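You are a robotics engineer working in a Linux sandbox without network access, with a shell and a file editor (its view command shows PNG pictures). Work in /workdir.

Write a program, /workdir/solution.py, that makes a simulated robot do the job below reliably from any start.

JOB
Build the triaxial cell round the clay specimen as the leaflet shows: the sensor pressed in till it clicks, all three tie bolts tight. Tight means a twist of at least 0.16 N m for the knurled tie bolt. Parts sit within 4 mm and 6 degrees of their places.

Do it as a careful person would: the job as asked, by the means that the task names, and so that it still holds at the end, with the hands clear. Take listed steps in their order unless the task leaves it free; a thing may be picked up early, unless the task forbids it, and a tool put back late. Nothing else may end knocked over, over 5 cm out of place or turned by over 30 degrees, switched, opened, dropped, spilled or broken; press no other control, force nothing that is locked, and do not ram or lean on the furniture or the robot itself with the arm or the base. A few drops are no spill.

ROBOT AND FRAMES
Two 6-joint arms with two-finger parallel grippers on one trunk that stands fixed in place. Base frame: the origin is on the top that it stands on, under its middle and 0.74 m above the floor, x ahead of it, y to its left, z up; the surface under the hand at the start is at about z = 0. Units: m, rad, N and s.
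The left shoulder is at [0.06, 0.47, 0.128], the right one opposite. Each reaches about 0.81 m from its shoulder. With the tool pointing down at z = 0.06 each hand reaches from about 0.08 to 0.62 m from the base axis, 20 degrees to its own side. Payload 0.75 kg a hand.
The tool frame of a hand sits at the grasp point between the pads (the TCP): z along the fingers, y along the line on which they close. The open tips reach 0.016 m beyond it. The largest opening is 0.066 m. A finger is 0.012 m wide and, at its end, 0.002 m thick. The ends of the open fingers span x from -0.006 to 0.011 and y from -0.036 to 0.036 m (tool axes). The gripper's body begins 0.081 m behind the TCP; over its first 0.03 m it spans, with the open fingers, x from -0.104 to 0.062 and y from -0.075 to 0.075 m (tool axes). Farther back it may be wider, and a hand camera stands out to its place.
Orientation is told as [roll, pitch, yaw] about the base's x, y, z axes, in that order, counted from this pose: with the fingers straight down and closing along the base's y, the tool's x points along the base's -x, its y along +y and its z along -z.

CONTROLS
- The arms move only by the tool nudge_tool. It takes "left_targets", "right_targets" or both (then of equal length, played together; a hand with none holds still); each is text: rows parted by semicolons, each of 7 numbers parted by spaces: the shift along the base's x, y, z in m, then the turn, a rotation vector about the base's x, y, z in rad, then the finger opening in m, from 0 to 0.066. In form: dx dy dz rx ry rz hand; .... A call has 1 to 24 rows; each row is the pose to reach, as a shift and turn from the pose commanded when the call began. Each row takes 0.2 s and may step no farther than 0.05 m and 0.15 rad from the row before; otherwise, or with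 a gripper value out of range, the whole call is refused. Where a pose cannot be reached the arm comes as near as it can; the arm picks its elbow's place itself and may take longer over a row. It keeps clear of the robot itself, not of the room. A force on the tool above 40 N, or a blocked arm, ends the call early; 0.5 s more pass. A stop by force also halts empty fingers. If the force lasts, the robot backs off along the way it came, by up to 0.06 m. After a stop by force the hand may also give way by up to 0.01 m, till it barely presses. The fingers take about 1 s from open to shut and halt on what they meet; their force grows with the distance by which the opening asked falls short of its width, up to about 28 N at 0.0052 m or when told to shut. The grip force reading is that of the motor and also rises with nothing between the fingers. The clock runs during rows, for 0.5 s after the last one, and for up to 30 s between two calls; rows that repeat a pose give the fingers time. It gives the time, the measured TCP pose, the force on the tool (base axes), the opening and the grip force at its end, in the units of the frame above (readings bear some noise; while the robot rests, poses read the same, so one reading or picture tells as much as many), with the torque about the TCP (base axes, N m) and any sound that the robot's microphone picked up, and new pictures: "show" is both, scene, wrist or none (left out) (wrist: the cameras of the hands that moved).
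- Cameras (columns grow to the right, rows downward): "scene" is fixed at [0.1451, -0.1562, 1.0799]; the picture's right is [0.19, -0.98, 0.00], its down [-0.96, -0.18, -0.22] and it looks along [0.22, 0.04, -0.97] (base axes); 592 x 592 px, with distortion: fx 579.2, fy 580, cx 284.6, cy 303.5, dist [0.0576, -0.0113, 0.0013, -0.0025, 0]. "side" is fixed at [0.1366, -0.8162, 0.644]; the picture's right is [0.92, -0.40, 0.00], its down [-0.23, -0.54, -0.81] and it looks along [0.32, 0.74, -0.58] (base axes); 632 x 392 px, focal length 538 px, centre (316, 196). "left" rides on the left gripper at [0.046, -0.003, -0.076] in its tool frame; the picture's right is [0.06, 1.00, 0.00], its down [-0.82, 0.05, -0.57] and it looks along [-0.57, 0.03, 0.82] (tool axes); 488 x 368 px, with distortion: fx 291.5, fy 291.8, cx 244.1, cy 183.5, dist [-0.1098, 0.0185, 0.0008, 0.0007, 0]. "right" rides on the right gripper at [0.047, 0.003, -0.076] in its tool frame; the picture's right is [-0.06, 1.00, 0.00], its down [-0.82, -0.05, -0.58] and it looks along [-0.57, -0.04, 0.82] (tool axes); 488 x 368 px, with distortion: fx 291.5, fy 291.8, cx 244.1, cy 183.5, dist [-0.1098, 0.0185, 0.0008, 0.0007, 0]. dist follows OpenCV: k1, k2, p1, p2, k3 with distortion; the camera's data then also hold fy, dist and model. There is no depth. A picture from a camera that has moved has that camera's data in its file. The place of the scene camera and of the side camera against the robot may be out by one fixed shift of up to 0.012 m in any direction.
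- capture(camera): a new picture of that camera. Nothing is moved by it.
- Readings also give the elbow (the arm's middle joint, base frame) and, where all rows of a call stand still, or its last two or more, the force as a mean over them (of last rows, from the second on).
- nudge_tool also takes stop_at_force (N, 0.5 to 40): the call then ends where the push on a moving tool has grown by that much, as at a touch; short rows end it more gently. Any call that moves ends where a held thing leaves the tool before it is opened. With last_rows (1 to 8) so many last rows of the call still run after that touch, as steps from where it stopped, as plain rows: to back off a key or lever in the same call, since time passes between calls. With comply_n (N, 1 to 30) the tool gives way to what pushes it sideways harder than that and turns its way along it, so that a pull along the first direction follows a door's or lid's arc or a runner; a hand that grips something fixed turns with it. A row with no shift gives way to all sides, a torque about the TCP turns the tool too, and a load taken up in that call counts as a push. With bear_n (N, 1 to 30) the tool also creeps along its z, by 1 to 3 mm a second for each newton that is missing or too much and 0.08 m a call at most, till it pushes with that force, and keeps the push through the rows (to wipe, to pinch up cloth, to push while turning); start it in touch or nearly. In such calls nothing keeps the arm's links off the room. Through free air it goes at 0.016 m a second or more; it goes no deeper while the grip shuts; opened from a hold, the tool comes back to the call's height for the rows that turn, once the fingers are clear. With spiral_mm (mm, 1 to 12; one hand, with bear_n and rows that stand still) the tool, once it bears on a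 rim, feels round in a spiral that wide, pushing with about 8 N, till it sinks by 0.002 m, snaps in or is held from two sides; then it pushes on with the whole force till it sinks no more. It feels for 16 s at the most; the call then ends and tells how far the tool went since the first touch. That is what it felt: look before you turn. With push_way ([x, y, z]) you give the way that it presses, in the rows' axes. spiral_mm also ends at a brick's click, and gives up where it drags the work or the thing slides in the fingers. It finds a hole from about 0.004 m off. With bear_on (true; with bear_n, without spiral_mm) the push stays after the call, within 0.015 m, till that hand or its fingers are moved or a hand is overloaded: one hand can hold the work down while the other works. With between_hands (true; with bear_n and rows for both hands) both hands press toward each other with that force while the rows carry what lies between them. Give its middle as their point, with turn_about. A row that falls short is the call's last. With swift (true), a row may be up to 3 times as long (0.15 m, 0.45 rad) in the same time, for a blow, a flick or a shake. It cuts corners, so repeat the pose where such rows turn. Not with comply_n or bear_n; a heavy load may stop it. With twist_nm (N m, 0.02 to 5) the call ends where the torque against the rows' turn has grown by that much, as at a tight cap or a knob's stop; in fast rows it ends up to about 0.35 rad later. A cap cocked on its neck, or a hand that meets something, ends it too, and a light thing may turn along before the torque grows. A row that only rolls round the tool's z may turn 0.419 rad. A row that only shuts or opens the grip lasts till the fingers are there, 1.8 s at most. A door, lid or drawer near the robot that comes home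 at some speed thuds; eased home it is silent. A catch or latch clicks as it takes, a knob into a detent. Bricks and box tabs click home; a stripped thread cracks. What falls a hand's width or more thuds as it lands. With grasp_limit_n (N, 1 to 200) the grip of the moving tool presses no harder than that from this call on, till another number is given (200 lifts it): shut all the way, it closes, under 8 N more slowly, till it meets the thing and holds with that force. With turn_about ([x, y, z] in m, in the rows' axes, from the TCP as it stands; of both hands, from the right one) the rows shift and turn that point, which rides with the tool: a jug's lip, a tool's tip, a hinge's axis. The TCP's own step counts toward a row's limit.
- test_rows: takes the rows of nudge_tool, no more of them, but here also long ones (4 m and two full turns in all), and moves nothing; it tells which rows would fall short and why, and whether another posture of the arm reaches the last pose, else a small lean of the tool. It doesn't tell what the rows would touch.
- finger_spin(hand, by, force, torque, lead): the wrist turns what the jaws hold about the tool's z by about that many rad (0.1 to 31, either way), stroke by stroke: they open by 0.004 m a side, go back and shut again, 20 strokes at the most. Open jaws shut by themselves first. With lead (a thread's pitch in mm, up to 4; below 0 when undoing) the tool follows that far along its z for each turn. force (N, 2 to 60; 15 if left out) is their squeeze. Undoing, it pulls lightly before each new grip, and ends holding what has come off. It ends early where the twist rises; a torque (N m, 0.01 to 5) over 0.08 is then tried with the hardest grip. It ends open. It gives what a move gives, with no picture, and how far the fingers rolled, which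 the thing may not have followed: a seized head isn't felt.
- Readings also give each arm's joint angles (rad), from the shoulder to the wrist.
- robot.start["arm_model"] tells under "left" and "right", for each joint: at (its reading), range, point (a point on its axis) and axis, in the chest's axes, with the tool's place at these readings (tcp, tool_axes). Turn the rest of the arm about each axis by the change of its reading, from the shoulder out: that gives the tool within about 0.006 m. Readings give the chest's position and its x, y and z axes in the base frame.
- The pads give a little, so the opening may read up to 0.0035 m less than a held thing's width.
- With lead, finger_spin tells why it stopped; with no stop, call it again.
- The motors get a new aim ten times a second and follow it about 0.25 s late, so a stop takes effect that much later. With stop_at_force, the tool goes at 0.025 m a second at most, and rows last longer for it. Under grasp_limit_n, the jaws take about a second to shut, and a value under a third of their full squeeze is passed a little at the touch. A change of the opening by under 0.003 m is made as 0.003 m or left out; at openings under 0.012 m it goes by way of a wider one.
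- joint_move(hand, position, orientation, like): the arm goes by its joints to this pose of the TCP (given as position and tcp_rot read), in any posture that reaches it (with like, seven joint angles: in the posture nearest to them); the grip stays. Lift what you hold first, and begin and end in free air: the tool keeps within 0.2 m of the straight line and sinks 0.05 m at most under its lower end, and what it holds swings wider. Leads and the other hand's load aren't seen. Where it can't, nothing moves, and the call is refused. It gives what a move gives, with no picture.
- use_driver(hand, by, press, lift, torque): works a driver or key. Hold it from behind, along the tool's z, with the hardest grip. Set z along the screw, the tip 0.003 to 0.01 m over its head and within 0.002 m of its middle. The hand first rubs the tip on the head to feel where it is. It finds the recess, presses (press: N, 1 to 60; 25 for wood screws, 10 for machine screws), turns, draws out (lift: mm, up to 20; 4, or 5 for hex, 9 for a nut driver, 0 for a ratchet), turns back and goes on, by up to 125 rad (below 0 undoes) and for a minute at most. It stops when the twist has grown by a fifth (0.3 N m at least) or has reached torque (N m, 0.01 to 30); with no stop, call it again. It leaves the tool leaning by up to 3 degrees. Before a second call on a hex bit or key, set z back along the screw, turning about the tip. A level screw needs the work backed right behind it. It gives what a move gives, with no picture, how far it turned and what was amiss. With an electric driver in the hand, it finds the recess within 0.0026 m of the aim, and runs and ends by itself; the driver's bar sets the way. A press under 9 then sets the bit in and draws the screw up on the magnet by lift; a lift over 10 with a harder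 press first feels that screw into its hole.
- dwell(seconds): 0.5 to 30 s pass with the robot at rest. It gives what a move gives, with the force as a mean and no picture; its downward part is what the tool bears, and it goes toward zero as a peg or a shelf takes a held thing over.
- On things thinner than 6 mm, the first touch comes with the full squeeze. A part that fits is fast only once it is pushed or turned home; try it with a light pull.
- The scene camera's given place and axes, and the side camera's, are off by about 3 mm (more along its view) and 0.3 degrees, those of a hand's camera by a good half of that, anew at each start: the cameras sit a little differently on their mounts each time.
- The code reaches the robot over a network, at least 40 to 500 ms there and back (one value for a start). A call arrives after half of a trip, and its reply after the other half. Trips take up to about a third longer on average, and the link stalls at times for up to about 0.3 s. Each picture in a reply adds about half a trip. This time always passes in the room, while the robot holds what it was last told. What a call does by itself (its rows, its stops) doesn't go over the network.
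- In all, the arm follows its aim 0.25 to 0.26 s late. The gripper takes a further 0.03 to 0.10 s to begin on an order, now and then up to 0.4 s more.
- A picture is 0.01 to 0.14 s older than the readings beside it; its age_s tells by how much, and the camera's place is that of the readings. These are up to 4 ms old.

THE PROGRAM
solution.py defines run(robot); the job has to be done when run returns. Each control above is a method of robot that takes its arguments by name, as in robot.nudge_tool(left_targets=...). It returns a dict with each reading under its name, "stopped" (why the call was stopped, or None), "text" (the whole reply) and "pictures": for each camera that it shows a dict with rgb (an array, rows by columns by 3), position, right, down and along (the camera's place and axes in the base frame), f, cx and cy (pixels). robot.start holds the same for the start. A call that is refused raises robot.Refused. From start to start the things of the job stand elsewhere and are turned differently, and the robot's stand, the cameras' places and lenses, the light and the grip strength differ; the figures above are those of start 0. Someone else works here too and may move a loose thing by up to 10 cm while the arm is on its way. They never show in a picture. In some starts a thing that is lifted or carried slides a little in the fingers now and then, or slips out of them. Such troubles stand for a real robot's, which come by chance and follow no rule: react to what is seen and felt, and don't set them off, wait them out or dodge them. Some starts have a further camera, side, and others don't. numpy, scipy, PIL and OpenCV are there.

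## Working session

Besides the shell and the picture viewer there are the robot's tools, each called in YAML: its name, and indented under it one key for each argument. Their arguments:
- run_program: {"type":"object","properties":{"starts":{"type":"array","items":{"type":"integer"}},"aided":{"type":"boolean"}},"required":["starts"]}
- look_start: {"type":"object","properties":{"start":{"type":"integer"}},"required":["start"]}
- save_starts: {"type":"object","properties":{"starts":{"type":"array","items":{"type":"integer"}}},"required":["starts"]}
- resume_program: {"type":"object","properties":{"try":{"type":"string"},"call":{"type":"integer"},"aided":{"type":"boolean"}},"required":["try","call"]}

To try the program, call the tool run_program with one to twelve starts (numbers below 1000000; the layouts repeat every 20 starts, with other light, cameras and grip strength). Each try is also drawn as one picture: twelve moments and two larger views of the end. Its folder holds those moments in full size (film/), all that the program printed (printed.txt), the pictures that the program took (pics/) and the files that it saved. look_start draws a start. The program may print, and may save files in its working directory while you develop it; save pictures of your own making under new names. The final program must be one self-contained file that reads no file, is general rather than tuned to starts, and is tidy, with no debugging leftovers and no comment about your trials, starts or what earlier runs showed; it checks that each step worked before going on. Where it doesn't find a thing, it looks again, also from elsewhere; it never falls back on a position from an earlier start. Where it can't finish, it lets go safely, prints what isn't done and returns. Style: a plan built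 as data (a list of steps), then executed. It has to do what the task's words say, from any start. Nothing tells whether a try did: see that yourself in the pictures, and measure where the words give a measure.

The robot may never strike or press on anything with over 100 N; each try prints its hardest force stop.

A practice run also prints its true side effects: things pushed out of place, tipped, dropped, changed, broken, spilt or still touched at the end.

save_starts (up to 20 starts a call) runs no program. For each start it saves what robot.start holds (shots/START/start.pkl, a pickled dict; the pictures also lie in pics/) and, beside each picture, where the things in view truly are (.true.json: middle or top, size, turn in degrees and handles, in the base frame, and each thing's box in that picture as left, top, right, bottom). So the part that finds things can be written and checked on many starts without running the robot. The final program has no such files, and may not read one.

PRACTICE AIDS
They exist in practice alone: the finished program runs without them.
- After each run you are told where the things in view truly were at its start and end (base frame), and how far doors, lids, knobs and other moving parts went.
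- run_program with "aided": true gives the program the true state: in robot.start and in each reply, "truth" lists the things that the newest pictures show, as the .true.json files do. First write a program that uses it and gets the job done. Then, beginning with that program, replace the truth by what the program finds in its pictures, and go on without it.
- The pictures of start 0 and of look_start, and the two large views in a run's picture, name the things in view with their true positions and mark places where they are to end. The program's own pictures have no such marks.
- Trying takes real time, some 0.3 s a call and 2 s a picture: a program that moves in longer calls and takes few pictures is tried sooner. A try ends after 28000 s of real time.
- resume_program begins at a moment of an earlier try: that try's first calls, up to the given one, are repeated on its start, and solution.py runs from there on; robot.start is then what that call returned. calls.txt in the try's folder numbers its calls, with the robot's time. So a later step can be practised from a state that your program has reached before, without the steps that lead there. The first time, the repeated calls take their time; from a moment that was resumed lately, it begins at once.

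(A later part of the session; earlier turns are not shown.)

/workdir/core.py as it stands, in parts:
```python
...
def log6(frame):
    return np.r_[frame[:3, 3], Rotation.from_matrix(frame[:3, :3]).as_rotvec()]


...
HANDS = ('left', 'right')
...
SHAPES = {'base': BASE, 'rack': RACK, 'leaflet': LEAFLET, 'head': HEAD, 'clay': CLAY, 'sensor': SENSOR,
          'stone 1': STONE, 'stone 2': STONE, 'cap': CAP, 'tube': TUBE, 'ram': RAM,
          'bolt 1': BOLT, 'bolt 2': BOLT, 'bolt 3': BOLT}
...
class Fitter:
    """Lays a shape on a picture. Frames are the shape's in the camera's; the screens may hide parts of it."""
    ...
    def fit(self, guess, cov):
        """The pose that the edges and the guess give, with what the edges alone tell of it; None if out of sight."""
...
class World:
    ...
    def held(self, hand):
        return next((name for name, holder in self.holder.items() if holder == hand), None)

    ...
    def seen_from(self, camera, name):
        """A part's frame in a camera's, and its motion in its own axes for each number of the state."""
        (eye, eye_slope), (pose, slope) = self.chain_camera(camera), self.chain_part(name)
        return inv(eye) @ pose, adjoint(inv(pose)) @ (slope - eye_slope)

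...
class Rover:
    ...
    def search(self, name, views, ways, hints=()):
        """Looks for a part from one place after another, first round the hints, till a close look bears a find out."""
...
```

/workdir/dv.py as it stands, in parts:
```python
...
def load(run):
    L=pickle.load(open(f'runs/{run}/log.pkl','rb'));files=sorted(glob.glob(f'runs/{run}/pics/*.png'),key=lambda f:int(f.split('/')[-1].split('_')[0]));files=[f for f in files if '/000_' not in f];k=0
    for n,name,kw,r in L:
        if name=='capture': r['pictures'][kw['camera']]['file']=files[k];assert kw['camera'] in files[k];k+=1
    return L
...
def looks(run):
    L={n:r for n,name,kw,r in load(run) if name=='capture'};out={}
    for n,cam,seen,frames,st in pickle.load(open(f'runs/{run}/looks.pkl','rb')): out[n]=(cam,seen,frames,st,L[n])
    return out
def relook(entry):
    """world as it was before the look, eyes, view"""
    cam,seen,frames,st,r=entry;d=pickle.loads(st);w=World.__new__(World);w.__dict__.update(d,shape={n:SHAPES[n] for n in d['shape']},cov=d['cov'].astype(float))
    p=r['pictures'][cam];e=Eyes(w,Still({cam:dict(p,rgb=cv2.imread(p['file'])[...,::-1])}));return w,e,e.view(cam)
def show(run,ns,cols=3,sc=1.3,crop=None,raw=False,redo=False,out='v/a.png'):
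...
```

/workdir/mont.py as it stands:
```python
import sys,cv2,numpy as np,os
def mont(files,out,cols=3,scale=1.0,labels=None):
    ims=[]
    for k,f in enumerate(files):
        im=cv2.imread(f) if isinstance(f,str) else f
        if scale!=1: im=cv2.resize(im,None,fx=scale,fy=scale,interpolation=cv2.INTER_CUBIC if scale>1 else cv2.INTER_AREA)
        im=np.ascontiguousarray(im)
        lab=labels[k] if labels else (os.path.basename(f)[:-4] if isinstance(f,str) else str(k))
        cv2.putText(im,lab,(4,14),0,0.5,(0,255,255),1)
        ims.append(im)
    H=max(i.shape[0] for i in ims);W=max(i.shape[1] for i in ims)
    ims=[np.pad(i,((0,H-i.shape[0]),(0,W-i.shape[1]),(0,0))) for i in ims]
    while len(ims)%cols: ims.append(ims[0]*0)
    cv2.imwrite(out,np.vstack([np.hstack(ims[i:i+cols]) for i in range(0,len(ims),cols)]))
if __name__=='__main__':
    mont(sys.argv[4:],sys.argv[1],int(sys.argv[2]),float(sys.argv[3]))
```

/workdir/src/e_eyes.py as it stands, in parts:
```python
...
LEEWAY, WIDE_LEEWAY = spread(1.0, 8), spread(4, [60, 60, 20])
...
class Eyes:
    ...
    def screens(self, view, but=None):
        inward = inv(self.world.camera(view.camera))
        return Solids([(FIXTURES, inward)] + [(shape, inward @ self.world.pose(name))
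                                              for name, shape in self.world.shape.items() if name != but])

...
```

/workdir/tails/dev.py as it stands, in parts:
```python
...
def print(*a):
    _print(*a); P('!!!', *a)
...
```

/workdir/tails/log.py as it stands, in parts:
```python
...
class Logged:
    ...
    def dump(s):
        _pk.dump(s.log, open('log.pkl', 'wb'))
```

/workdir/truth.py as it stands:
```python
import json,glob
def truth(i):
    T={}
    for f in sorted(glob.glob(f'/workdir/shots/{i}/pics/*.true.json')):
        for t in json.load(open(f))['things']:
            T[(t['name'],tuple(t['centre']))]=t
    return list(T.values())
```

View /workdir/v/a.png

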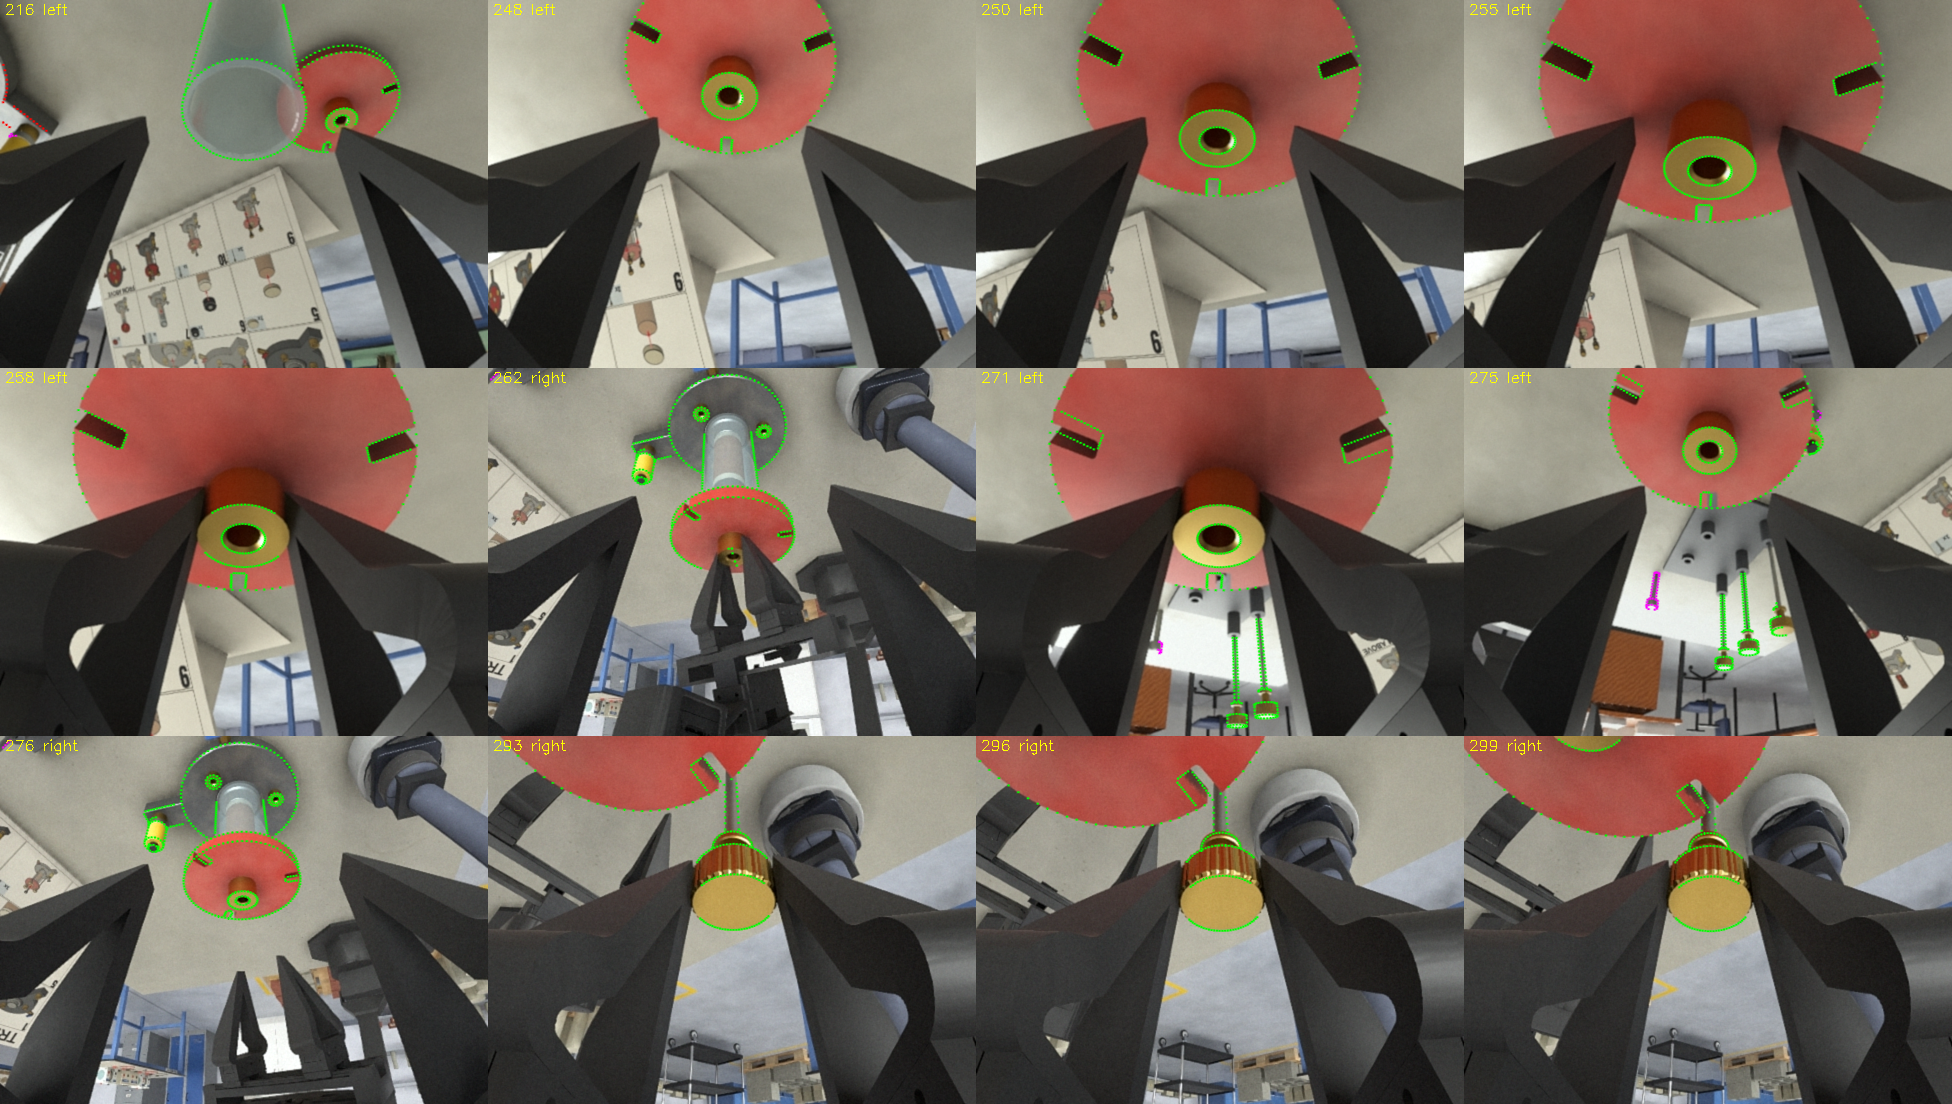

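```bash
cd /workdir; python3 - <<'E'
from dv import *
show('022_start109',[217,220,224,225,227,228,235,236,238,239,244,245],4,1.0)
E
```

```text
(no output)
```

View /workdir/v/a.png

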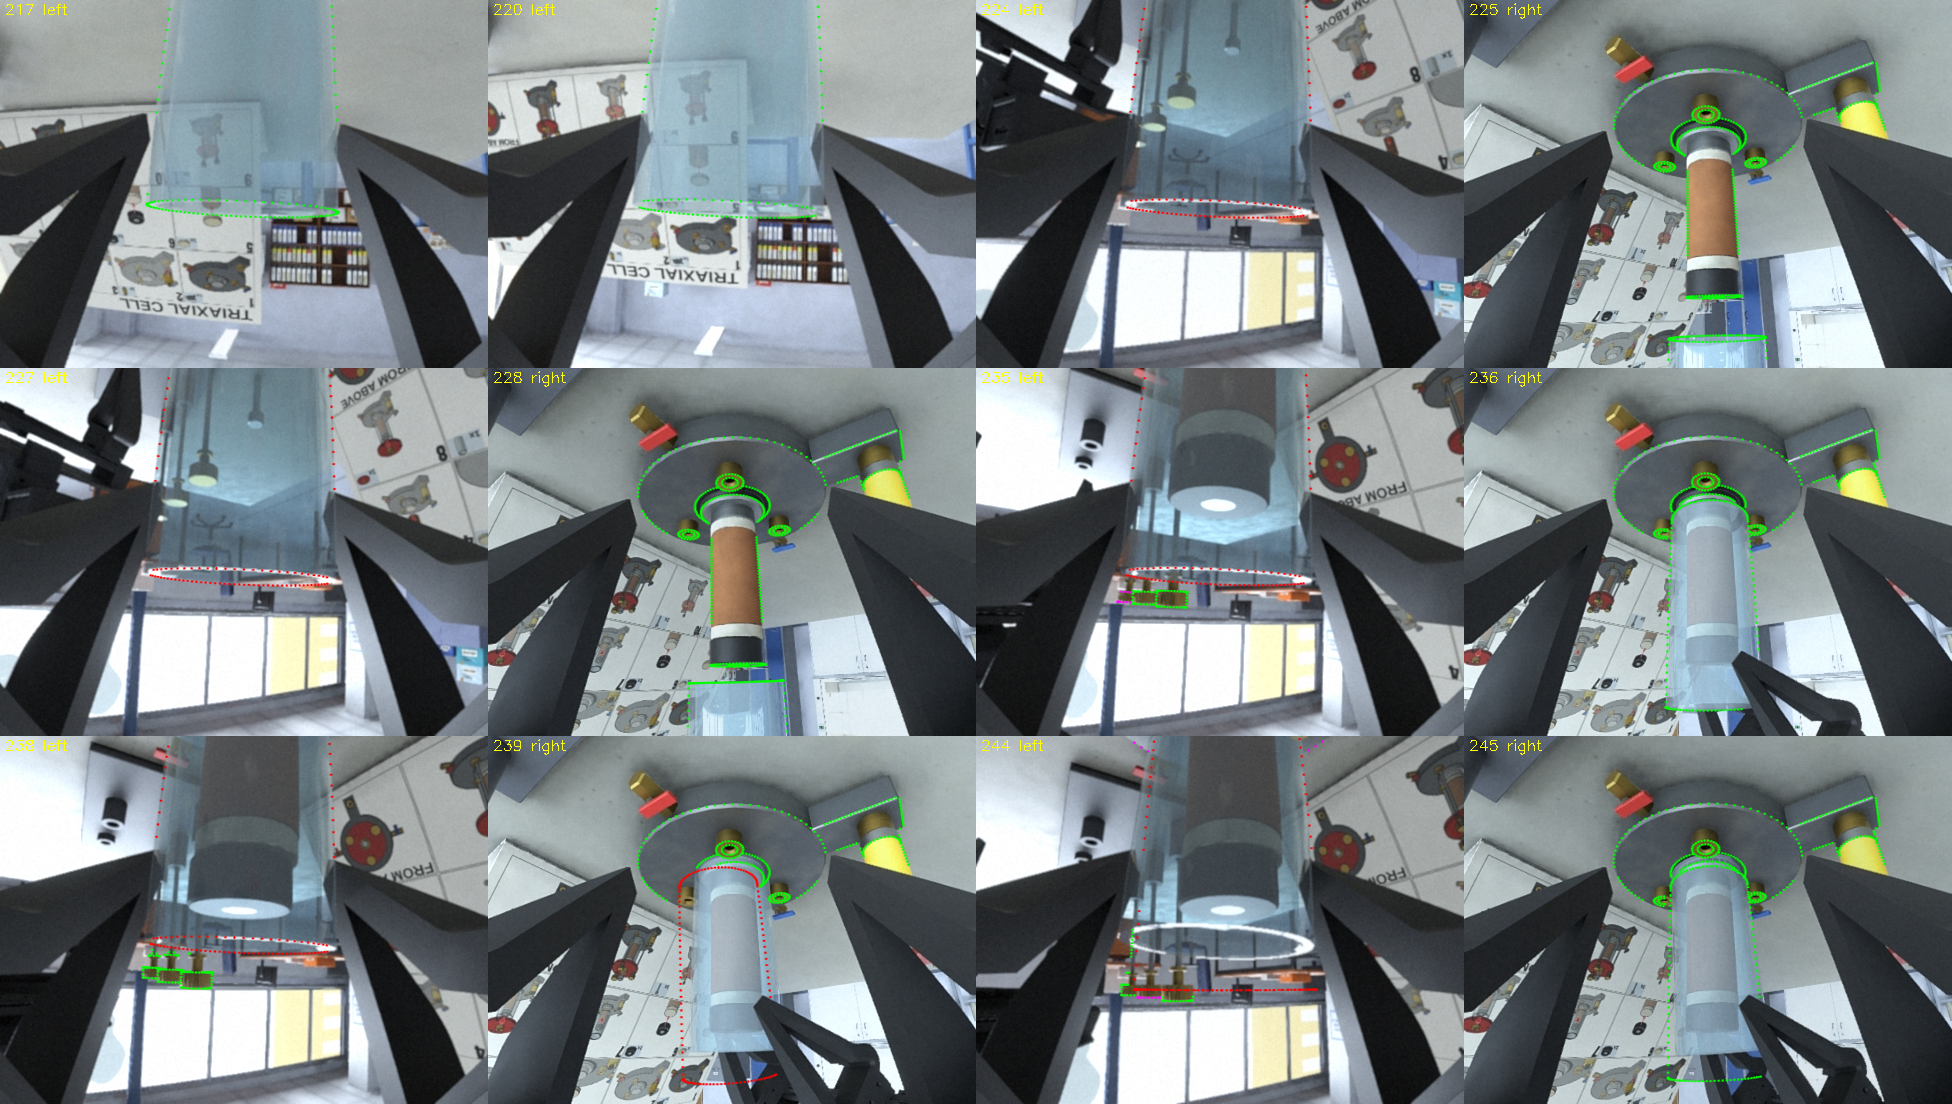

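```bash
cd /workdir; cat > t6.py <<'E'
from dv import *
import sys
rows=[]
for run in sys.argv[1:]:
    K=looks(run)
    for n in K:
        if n>470: break
        d=pickle.loads(K[n][3]);held=[k for k,h in d['holder'].items() if h in HANDS]
        if not held or K[n][0]=='scene': continue
        name=held[0];w,e,v=relook(K[n]);g,sl=w.seen_from(K[n][0],name);cov=sl@w.cov@sl.T
        F=Fitter(v,SHAPES[name],e.screens(v,name));a=F.fit(g,cov+np.diag(LEEWAY**2));b=F.fit(g,cov+np.diag(WIDE_LEEWAY**2))
        if a and b: rows.append((run[9:],n,K[n][0]==d['holder'][name],name,a.support,b.support,a.count,log6(inv(g)@a.frame)*1000,log6(inv(g)@b.frame)*1000))
pickle.dump(rows,open('v/held_%s.pkl'%sys.argv[1],'wb'))
E
(python3 t6.py 022_start100 022_start102 022_start106 022_start109 021_start17 & python3 t6.py 022_start111 022_start113 022_start114 022_start103 021_start18; wait); python3 - <<'E'
from dv import *
rows=sum([pickle.load(open(f,'rb')) for f in glob.glob('v/held_*.pkl')],[])
print(len(rows))
for k in ('sensor','stone','clay','cap','tube','head','bolt','ram'):
    for own in (True,False):
        a=np.array([r[4:7] for r in rows if r[3].startswith(k) and r[2]==own])
        if len(a): print(k,own,len(a),np.percentile(a[:,0],[2,10,50])*100,np.percentile(a[:,1]-a[:,0],[50,90,98])*100,np.percentile(a[:,2],[2,50]))
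for r in rows:
    if r[5]>r[4]+0.07 and r[5]>0.6: print(*r[:4],'%.2f %.2f %d'%r[4:7],r[8])
E
```

```text
986
sensor True 79 [66.  67.9 78.8] [ 0.   7.6 10.6] [117.6 183. ]
sensor False 66 [67.8 70.7 77.9] [ 2.8  8.9 12.5] [34.  82.5]
stone True 125 [84.1 90.6 96.2] [0. 2. 4.] [52. 87.]
stone False 80 [69.3 85.6 95.8] [ 0.   4.4 18.6] [14. 24.]
clay True 53 [94.1 95.1 98.3] [0.  0.8 1. ] [ 86. 123.]
clay False 43 [83.8 90.  95.8] [ 0.   6.  11.1] [47.5 80. ]
cap True 48 [76.4 83.5 96.8] [0.  0.8 6.4] [ 89.8 129. ]
cap False 25 [64.6 76.8 87.5] [ 4.3 11.8 19.4] [15. 28.]
tube True 72 [54.5 62.5 82. ] [-1.8  4.1 20.9] [51.4 88. ]
tube False 58 [30.6 55.  86.1] [ 0.  16.6 37.9] [80.3 96.5]
head True 47 [82.  91.5 95.3] [0.  0.5 0.8] [132. 201.]
head False 39 [82.  84.3 89.3] [0.  1.1 3. ] [134.3 163. ]
bolt True 162 [46.6 60.4 90. ] [ 0.   4.1 11.7] [ 80.  113.5]
bolt False 89 [81.  85.2 92.6] [0.1 3.6 7.5] [34.8 54. ]
100 231 True tube 0.77 0.85 86 [-0.4 -1.1  0.2 -3.2 -0.2  0.2]
102 68 False sensor 0.70 0.79 144 [ -3.   -4.7  -1.4 -27.1   8.2   0.6]
102 79 False sensor 0.71 0.80 110 [ -1.2  -0.6  -0.9 -34.9  79.2   0. ]
102 83 False sensor 0.74 0.81 127 [ -1.3  -1.5  -1.2 -32.1  49.1   0. ]
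102 166 False clay 0.84 0.92 87 [-2.6  2.5  2.5 11.8 -4.4 -0.1]
102 191 False stone 2 0.63 0.79 27 [  2.4  -0.2   1.8 -70.4  20.2   0.3]
102 196 True stone 2 0.81 0.89 91 [  0.   -0.4   0.5  -4.4 -19.6   0. ]
102 227 False cap 0.58 0.78 36 [  5.4  -1.4   1.   -3.1 -97.4  -0.1]
102 260 True tube 0.73 0.94 52 [  4.5  -2.6   1.6 -33.2 -53.6  -0.1]
102 437 True bolt 3 0.90 0.98 118 [ 0.5 -2.2 -0.2 -7.5 -3.2 -0. ]
106 62 True sensor 0.68 0.76 206 [  2.8   0.1  -2.    2.8 -47.3   0. ]
106 74 False sensor 0.68 0.79 34 [  1.2   0.3   0.  -26.8  24.9  -0. ]
106 102 True sensor 0.74 0.84 120 [ 2.3  0.1 -5.2 -3.8 40.5  0.1]
106 105 True sensor 0.76 0.83 120 [ 2.4  0.2 -5.3  1.7 39.7  0.2]
106 129 False stone 1 0.74 0.96 23 [ -0.6  -2.5   1.  -73.7 -18.8   0. ]
106 220 False cap 0.81 1.00 31 [  0.9   3.4  -1.7 -36.6 -10.7   0. ]
106 224 False cap 0.88 1.00 32 [ -0.    4.1  -2.6 -39.4  -0.3   0.1]
106 227 False cap 0.88 0.96 16 [  1.2   1.9  -1.5 -48.6   3.7  -0. ]
106 246 False tube 0.73 1.00 100 [  2.5  -4.4   6.8 -55.9 -60.2  -0. ]
106 418 False bolt 3 0.84 1.00 50 [ -2.6  -4.    4.3 -17.3 -52.9  -0.1]
109 73 False sensor 0.74 0.86 110 [ -0.7  -1.4  -1.6  62.7 -10.6   0. ]
109 76 False sensor 0.77 0.86 107 [  0.   -1.6  -1.2  60.7 -10.9   0.1]
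109 139 False clay 0.89 0.99 91 [ -0.8  -3.    0.8 -50.6  10.8   0. ]
109 143 False clay 0.83 0.94 90 [ -1.3  -4.    2.1 -13.6  -3.2   0. ]
109 198 False cap 0.87 0.95 23 [ 5.3 -2.6  0.2 47.5 12.6 -0. ]
109 245 False tube 0.57 0.95 124 [ -1.9   0.8 -13.3  31.7 -29.5  -0. ]
109 250 False tube 0.50 0.95 123 [ -0.3   2.8 -13.7  17.3 -33.4  -0. ]
109 254 True tube 0.54 0.82 117 [  5.3  -5.    8.3 -43.6 -66.7  -0.1]
109 255 False tube 0.57 0.94 122 [  0.    2.7 -13.   22.2 -25.8  -0. ]
109 267 True tube 0.62 0.82 122 [  3.2  -4.7   5.  -37.7 -42.5  -0. ]
109 282 False tube 0.60 0.75 86 [ -5.9   0.3  -0.6 -84.4   3.7   0.1]
17 75 False sensor 0.77 0.84 65 [  0.8  -0.6  -0.7  68.6 -17.9   0. ]
17 216 True cap 0.81 0.89 127 [  0.5   0.4  -0.5 -41.2  32.   -0. ]
17 335 False bolt 1 0.82 0.90 39 [  2.9  -0.3  -0.8 -11.9 -28.6   0. ]
111 75 False sensor 0.84 0.92 129 [ -1.7   0.4   5.2  34.3 -44.6  -0. ]
111 152 False stone 1 0.45 0.96 44 [ -1.5   3.    5.3  -4.8 -19.1  -0. ]
111 155 False stone 1 0.80 0.94 20 [ 0.2  0.7  1.  42.9 36.2  0.2]
111 259 False stone 2 0.91 1.00 23 [ 2.5 -2.2 -1.6 30.8 -3.6 -0. ]
111 290 False cap 0.85 0.96 27 [ -2.2   1.9   0.7  -6.8 -16.8   0. ]
111 304 False cap 0.93 1.00 27 [ -1.1   1.4   0.6   1.4 -30.6   0. ]
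111 324 True tube 0.75 0.95 92 [ -3.1  -2.9  -3.7  -2.1 114.4   0. ]
111 435 False bolt 1 0.85 0.93 54 [ 0.   0.1 -0.7 17.3 45.2 -0. ]
113 110 False sensor 0.69 0.78 105 [  0.5   0.8   0.   64.  -17.7   0. ]
113 217 False stone 2 0.84 0.97 31 [-0.  -0.9 -1.2 37.2 18.4 -0. ]
113 279 False tube 0.74 0.97 98 [ -2.9   0.3   6.4 -79.2  14.2  -0.1]
113 362 True bolt 1 0.71 0.79 103 [  2.8   0.1  -0.3  -1.6 -18.4  -0. ]
113 404 True bolt 2 0.78 0.88 104 [ -1.6  -2.1  -0.1 -20.7   6.7   0. ]
114 60 True sensor 0.69 0.81 151 [ -1.8  -0.1   4.2   1.3 -45.8  -0. ]
114 72 False sensor 0.76 0.83 111 [ 2.5  0.3  3.1 -3.7 73.7  0.1]
114 136 False clay 0.88 1.00 78 [  1.4  -2.8   1.3 -49.5 -38.5  -0. ]
114 392 True bolt 2 0.53 0.68 154 [  6.1  -3.2  -2.  -26.5 -49.9  -0. ]
114 396 True bolt 2 0.56 0.67 158 [ 0.7 -0.6  0.  -4.2 -4.1 -0. ]
114 457 True bolt 2 0.43 0.65 135 [  20.8   -9.     0.2  -66.1 -128.7    0.2]
103 63 True sensor 0.66 0.77 188 [  1.6  -0.1  -2.3   2.7 -25.9  -0. ]
103 70 False sensor 0.76 0.88 34 [ -4.7   0.5   0.8   4.3 -52.5   0.1]
103 72 True sensor 0.66 0.76 184 [  0.9   0.   -1.1   1.4 -27.3  -0. ]
103 75 True sensor 0.66 0.75 185 [  0.8   0.1  -1.1   1.4 -27.9  -0. ]
103 78 True sensor 0.66 0.75 186 [  1.    0.1  -1.2   1.5 -26.7  -0. ]
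103 83 True sensor 0.68 0.76 186 [  0.3   0.   -0.6   0.5 -35.8  -0. ]
18 94 False sensor 0.73 0.84 67 [  0.4  -0.4   0.3 -45.8 -14.5  -0. ]
18 101 False sensor 0.64 0.77 56 [ 0.1 -0.  -0.9 34.3 17.   0. ]
18 122 True stone 1 0.79 0.88 57 [  0.5   1.2   3.8 149.3  48.2  -1. ]
18 273 False tube 0.73 0.82 95 [ 0.1 -0.6  0.3  6.2 31.8 -0. ]
```

```bash
cd /workdir; python3 - <<'E'
from dv import *
ims=[]
for run,ns in (('022_start111',[148,151,152,155]),('022_start111',[320,323,324,325]),('022_start114',[258,261,265,268])):
    show(run,ns,4,1.0,out='v/b.png');im=cv2.imread('v/b.png');ims.append(np.pad(im,((0,0),(0,1952-im.shape[1]),(0,0))))
cv2.imwrite('v/a.png',np.vstack(ims))
E
./dl 022_start111 "STEP 1" "STEP 2" | sed -e 's/ [0-9]* [lr] [0-9]*@[0-9]* \[[^]]*\] |//g' | head -c 2300; ./dl 022_start111 "STEP 5" "STEP 6" | sed -e 's/ [0-9]* [lr] [0-9]*@[0-9]* \[[^]]*\] |//g' | head -c 1300
```

```text
STEP 1 stand stone 1 call 94 cpu 52| 95 S: be hd cy sr s1 s2 te rm b1 b2 b3 |
TAKE stone 1 left cost 1.6 o57 [40.1 22.5]| 98 L: hd s1 | 100 L: hd s1 | 105 L: hd s1 | 107 grip l 0 -> 33.4 22.5 | 109 L: hd BAD stone 1| offset stone 1 [ 17.3 396.7 8.7] lean 0.1 UNSEEN| in hand vs plan [ 0.1 0. -0.8 1.3 -0.2 1.2]| 114 L: be s1 b1 | 115 R: be cy sr s1 s2 rm | offset stone 1 [ 2.4 -1.6 27.7] lean 0.9 | 117 L: be s1 b1 | 118 R: be cy sr s1 s2 rm | offset stone 1 [ 0.8 0.4 17.2] lean 0.1 | 120 L: be s1 b1 | 121 R: be cy sr s1 s2 rm | offset stone 1 [0.8 1.2 6.4] lean 0.2 | 124 L: be b1 BAD stone 1| 125 R: be cy sr s1 s2 rm | offset stone 1 [0.1 0.1 8.1] lean 0.1 | LOWER| 127 L: be b1 BAD stone 1| 128 R: be cy sr s2 rm | offset stone 1 [-3. -5. -3.8] lean 0.3 | 132 L: be s1 b1 | 133 R: be cy sr s1 s2 rm | offset stone 1 [ 4.3 5.8 11.6] lean 1.0 | 137 L: be s1 b1 | 138 R: be cy sr s1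 s2 rm | offset stone 1 [0.2 1.5 5. ] lean 0.5 | 142 L: be s1 b1 | 143 R: be cy sr s1 s2 rm | offset stone 1 [0.7 1. 6.1] lean 0.2 | 145 L: be s1 b1 | 146 R: be cy sr s2 rm | offset stone 1 [-1.6 -2.9 -5.5] lean 0.2 | 151 L: be b1 BAD stone 1| 152 R: be cy sr s2 rm BAD stone 1| offset stone 1 [ 1.2 -0.2 8.3] lean 0.1 UNSEEN| 154 L: be b1 BAD stone 1| 155 R: be cy sr s1 s2 rm | offset stone 1 [ 0.8 -0.6 -1. ] lean 0.1 | 156 grip l 49 -> 48.4 0.1 | 158 L: be sr s1 b1 b2 | 159 R: be cy sr s1 s2 te rm | offset stone 1 [ 2.9 1.4 -0.3] lean 0.3 |!!! stand stone 1: the stone 1 does not sit true|!!! find again stone 1 159| 160 S: be hd cy sr s2 te rm b1 b2 b3 | 163 R: be cy sr | 167 R: be hd s1 s2 cp te rm | FOUND stone 1 [336.4 -91.6 41.5] lean 0| 168 S: be hd cy sr s2 cp te rm b1 b2 b3 |
TAKE stone 1 right cost 1.6 o57 [-28.3 7.8]| 170 R: be cy s1 te | 172 R: be cy s1 te | 175 R: be cy s1 te | 178 grip r 0 -> 33.4 23.0 | 181 R: be cy s1 | offset stone 1 [ 2.1 0.2 15.1] lean 1.1 | in hand vs plan [ 0. -0.5 -1.2 -12.3 -14.7 -5.2]| 185 R: be hd cy s1 te rm | 186 L: s1 BAD base| offset stone 1 [-1.7 -2. 27.8] lean 1.1 | 188 R: be hd cy s1 te rm | 189 L: s1 BAD base| offset stone 1 [ 0.2 0.7 16.7] lean 0.4 | 193 R: be hd cy s1 te | 194 L: be s1 | offset stone 1 [ 0.4 -0.1 8.4] lean 0.1 | LOWER| 196 R: be hd cy s1 te | 197 L: be | offset stone 1 [-0.3 -1. 0.2] lean 0.5 | 198 grip r 49 -> 48.4 0.1 | 200
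STEP 5 stand tube call 312 cpu 78| 313 S: be hd te rm b1 b2 b3 BAD sensor|
TAKE tube left cost 1.8 o66 [28.9 45. ]| 315 L: te | 317 L: te | 319 L: te | 322 grip l 0 -> 57.6 23.1 | 324 L: te | offset tube [149.8 222.7 22.9] lean 2.0 | in hand vs plan [ 0.1 -0.6 -0.2 1.2 24.9 0.5]| 327 L: te b3 | 328 R: be cy sr cp te | offset tube [ -1.6 -1. 139.8] lean 0.6 | 331 L: te b3 | 332 R: be cy sr cp te | offset tube [ 0.7 0.7 133. ] lean 0.2 | 336 L: rm BAD tube| 337 R: be cy sr te | offset tube [-0.1 -1.5 61. ] lean 1.3 | 341 L: rm BAD tube| 342 R: be cy sr te | offset tube [ 0.4 -0.8 61.1] lean 0.6 | 344 L: te rm b1 b2 | 345 R: be sr te | offset tube [ 0.5 0.2 11.8] lean 1.0 | 347 L: te rm b1 b2 | 348 R: be sr te | offset tube [-0.1 0.3 13.2] lean 0.4 | LOWER| 350 L: te rm b1 b2 | 351 R: be sr te | offset tube [ 0.1 -0.2 0.7] lean 0.3 | 352 grip l 66 -> 66.0 0.0 | 354 L: te rm b1 b2 b3 | 355 R: be sr te | offset tube [0.2 0.6 0.2] lean 0.1 |
STEP 6 stand head call 356 cpu 82|
```

View /workdir/v/a.png

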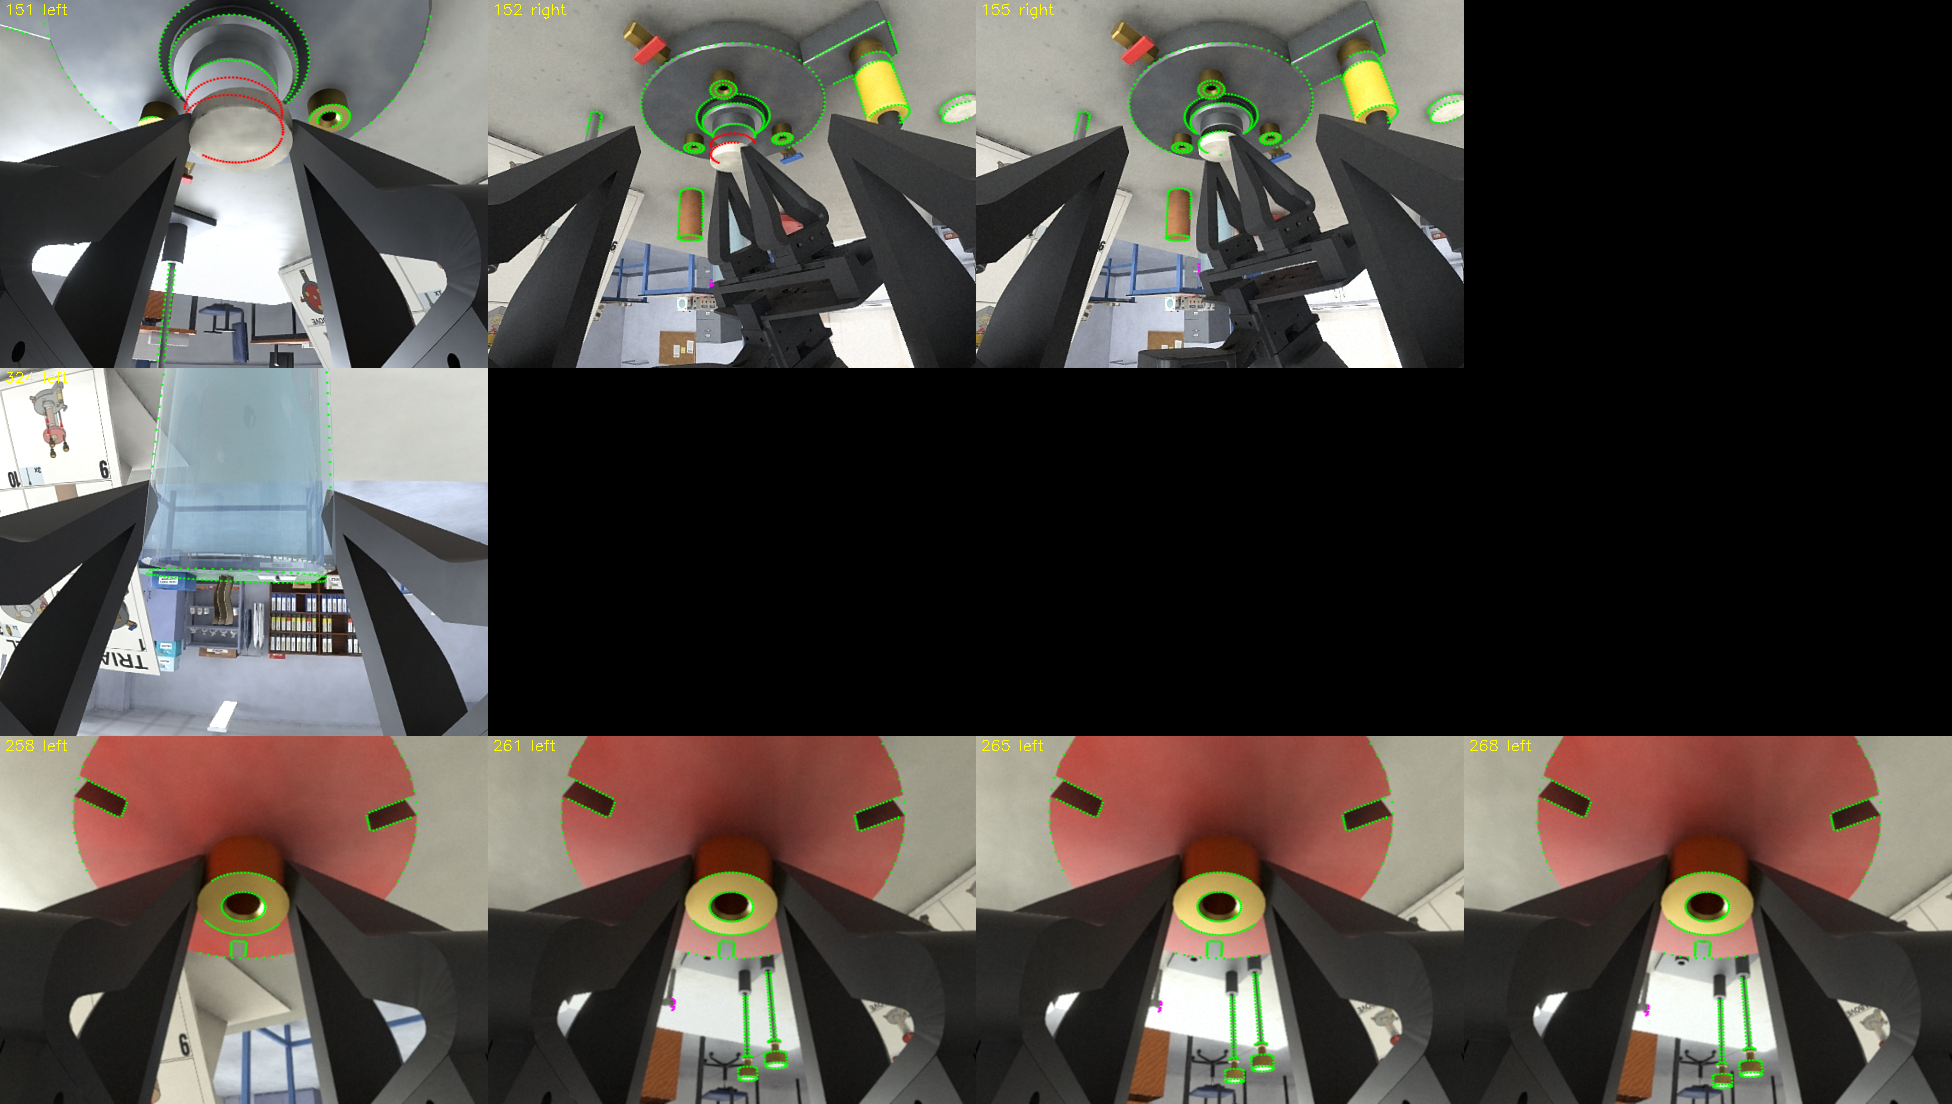

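```bash
cd /workdir; echo; grep -l finger_spin runs/*/calls.txt | head; cat > t7.py <<'E'
from dv import *
import sys,re
run=sys.argv[1];txt=open(f'runs/{run}/dev.txt').read()
for blk in re.split(r'(?=STEP )',txt):
    if 'tighten' not in blk[:30]: continue
    print(blk.split('\n')[0]); tk=re.findall(r'TAKE.*',blk);print(tk[:1])
    cum=0;out=[]
    for s in re.split(r'(?=  \d+ grip [lr] 0 )',blk)[1:int(sys.argv[2])]:
        c=re.findall(r'circle (-?[\d.]+)',s);tz=re.search(r'tz (-?[\d.]+)(.*)',s);o=re.search(r'offset.*\[\s*(\S+)\s+(\S+)\s+(\S+)\s*\]',s)
        if len(c)<2 or not o: out.append('?');continue
        cum+=float(c[1]);out.append('%.0f:%s/%s%s'%(cum,o[3].rstrip(']'),tz[1],'T' if 'torque' in tz[2] else 'F' if 'force' in tz[2] else ''))
    print(' '.join(out))
E
for s in 106 111 113 100; do python3 t7.py 022_start$s 34; done
```

```text
STEP 10 tighten bolt 1 call 440 cpu 106
['TAKE bolt 1 left cost 3.7 o41 [41.2 45. ]']
2:6.3/-0.08 4:6./-0.12 5:5.8/0.25 7:5.4/0.24 9:5.1/0.28 11:4.7/-0.27 13:4.5/0.32 14:4.2/-0.03 16:3.9/0.26 18:3.6/0.14 20:3.4/0.26 22:3.1/-0.22 23:2.8/0.23 25:2.6/-0.24 27:2.3/0.10 29:1.9/0.12 31:1.6/0.26 32:1.4/0.28 34:1./0.30 36:0.7/0.35 38:0.6/0.45 38:0.6/-0.08T 39:0.6/0.19 39:0.6/-0.05T 39:0.6/0.03T
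STEP 11 tighten bolt 2 call 693 cpu 117
['TAKE bolt 2 right cost 3.2 o41 [44.5 37.5]']
2:5.9/-0.26 4:5.5/-0.24 6:5.2/-0.03 8:4.9/0.17 10:4.6/-0.07 11:4.4/0.23 13:4./-0.27 15:3.6/-0.07 17:3.5/-0.15 19:3.1/-0.14 21:2.7/0.14 23:2.4/0.11 25:2.2/0.05 27:1.7/-0.16 29:1.4/0.05 31:1.2/0.29 33:0.8/0.03 35:0.4/-0.10 37:0.2/0.05 39:0.2/0.27 39:0.2/-0.15T 40:0.1/0.27 42:0.1/0.16 43:0.1/0.04 45:0.1/0.40 47:0.1/0.25 48:0.1/-0.12T 48:0.1/0.29 50:0.2/0.33 52:0.1/0.05 54:0./0.09 54:0.1/-0.18T 55:0./-0.16
STEP 12 tighten bolt 3 call 2477 cpu 195
['TAKE bolt 3 right cost 4.5 o41 [38.7 45. ]']
2:5.8/0.23 3:5.6/0.17 4:5.4/-0.25 6:5.2/-0.05 8:5./-0.15 9:4.6/0.04 11:4.4/-0.19 12:4.2/-0.21 14:4./-0.21 15:3.7/0.26 17:3.5/-0.26 18:3.3/0.17 19:3.1/0.25 21:2.9/0.25 22:2.6/0.03 24:2.4/0.13 25:2.2/0.27 27:2.1/-0.15 28:1.7/0.27 30:1.4/0.00 31:1.2/0.22 33:1./0.28 34:0.8/0.02 36:0.5/0.28 36:0.4/0.04T 37:0.4/0.16 38:0.4/-0.09 40:0.4/0.44 41:0.4/-0.05 43:0.4/0.51 44:0.5/0.11 46:0.5/0.23 47:0.4/0.47
STEP 10 tighten bolt 1 call 547 cpu 104
['TAKE bolt 1 right cost 2.4 o41 [56.  22.5]']
3:5.8/0.16 6:5.3/0.10 8:4.8/-0.13 11:4.4/-0.01 14:4./0.04 14:3.9/0.01T 15:3.8/-0.02 17:3.4/0.15 18:3.3/0.04T 18:3.2/0.11 21:2.7/-0.05 24:2.2/0.06 27:1.9/0.03 30:1.5/-0.05 32:1./-0.03 35:0.6/0.22 38:0.3/0.18 38:0.3/-0.04T 39:0.4/0.15 42:0.4/0.04 44:0.4/0.36 47:0.4/0.08 50:0.3/0.23 53:0.4/0.34 53:0.5/0.03T 54:0.5/0.12 57:0.4/0.28 59:0.4/0.36 62:0.5/0.07 65:0.3/0.31 65:0.4/-0.12T 66:0.4/0.22 69:0.3/0.16
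STEP 11 tighten bolt 2 call 1088 cpu 127
['TAKE bolt 2 right cost 1.7 o41 [46.6  7.5]']
4:6.2/-0.02 8:5.7/0.01 11:5.1/0.01 15:4.5/0.04 19:3.9/-0.05 19:3.9/0.03T 19:3.8/0.10 19:3.8/0.00T 20:3.7/0.01 24:3.2/0.06 27:2.6/0.01 31:1.9/0.01 35:1.4/0.11 39:1.2/0.31 42:1.3/0.27 46:1./0.24 50:1.1/0.34 54:1./0.15 54:1./0.07T 54:1./0.45 58:1.8/0.37 62:1.7/-0.04 65:1.2/0.31 69:0.9/0.08 73:0.9/-0.03 76:0.8/0.06 78:0.9/0.33 81:0.9/0.23 84:0.9/0.31 87:0.9/0.23 90:0.9/0.41 93:0.9/0.43 96:0.9/0.17
STEP 10 tighten bolt 1 call 472 cpu 100
['TAKE bolt 1 right cost 2.6 o41 [61.2 37.6]']
3:5.8/-0.17 3:5.9/0.21T 3:5.8/0.18 6:5.5/0.13 9:5./0.15 11:4.5/0.12 14:4.2/-0.16 17:3.8/-0.16 19:3.4/-0.12 22:2.9/0.14 25:2.6/0.14 27:2.2/0.16 30:1.7/0.21 33:1.4/0.00 35:0.9/-0.12 38:0.7/0.56 38:0.7/0.29T 39:0.7/0.08 41:0.7/0.51 41:0.7/0.15T 42:0.7/0.37 42:0.7/0.22T 43:0.8/0.44 45:0.7/0.19 48:0.7/0.46 51:0.7/0.16 53:0.7/0.28 56:0.7/0.38 58:0.8/0.43 58:0.7/0.09T 59:0.7/0.12 59:0.7/0.17T 60:0.7/0.34
STEP 11 tighten bolt 2 call 945 cpu 124
['TAKE bolt 2 right cost 2.3 o41 [51.9 37.6]']
2:6.1/0.22 5:5.7/-0.02 7:5.3/0.16 7:5.4/-0.18T 8:5.2/-0.07 10:4.8/0.20 13:4.6/-0.01 15:4.1/0.02 18:3.7/-0.06 20:3.3/0.24 23:2.9/0.13 23:2.9/-0.11T 23:2.8/0.14 26:2.5/0.04 28:2./-0.06 31:1.6/-0.18 33:1.1/0.11 36:0.9/0.46 37:0.8/0.08T 37:0.8/0.18T
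STEP 12 tighten bolt 3 call 1144 cpu 134
['TAKE bolt 3 right cost 1.2 o41 [154.9 -15.1]']
6:7.9/0.05 11:6.9/0.04 17:6.1/0.04 17:5.9/0.15T 18:5.8/-0.11 23:5.1/-0.01 29:4.2/0.08 35:3.3/0.00 39:2.9/0.12T 39:2.7/0.27 45:2.9/0.05 47:2.8/0.09 52:2.7/0.09 57:2.8/0.00 61:2.7/0.01T 62:2.5/0.23 67:2.6/0.05 72:2.5/0.07T 72:2.3/0.48 77:2.6/-0.05 82:2.7/0.06T 82:2.5/0.19 88:2.5/0.25 89:2.3/0.08 95:2.6/0.21 97:2.7/0.18T 97:2.8/0.45 97:2.8/0.07T 98:2.8/0.56 100:2.6/0.03T 100:2.7/0.57 106:2.4/0.08 108:2.5/-0.04T
STEP 10 tighten bolt 1 call 433 cpu 74
['TAKE bolt 1 right cost 2.0 o41 [49.2 14.9]']
3:5.8/-0.08 6:5.5/0.10 9:5./0.16 11:4.5/-0.10 14:4.1/0.01 17:3.6/0.06 20:3.1/-0.08 23:2.6/0.15 26:2./-0.09 29:1.7/0.17 32:1.2/-0.13 34:0.7/0.11 37:0.4/0.26 40:0.4/0.43 43:0.3/0.35 46:0.5/0.17 49:0.4/0.25 52:0.4/0.17 55:0.4/0.35 58:0.5/0.06 61:0.6/0.34 63:0.5/0.24 66:0.5/0.19 69:0.4/0.18 72:0.4/0.16 75:0.5/0.08 78:0.5/0.21 81:0.4/0.21 84:0.4/0.16 87:0.4/0.45 90:0.5/0.44 92:0.5/0.29 95:0.3/0.03
```

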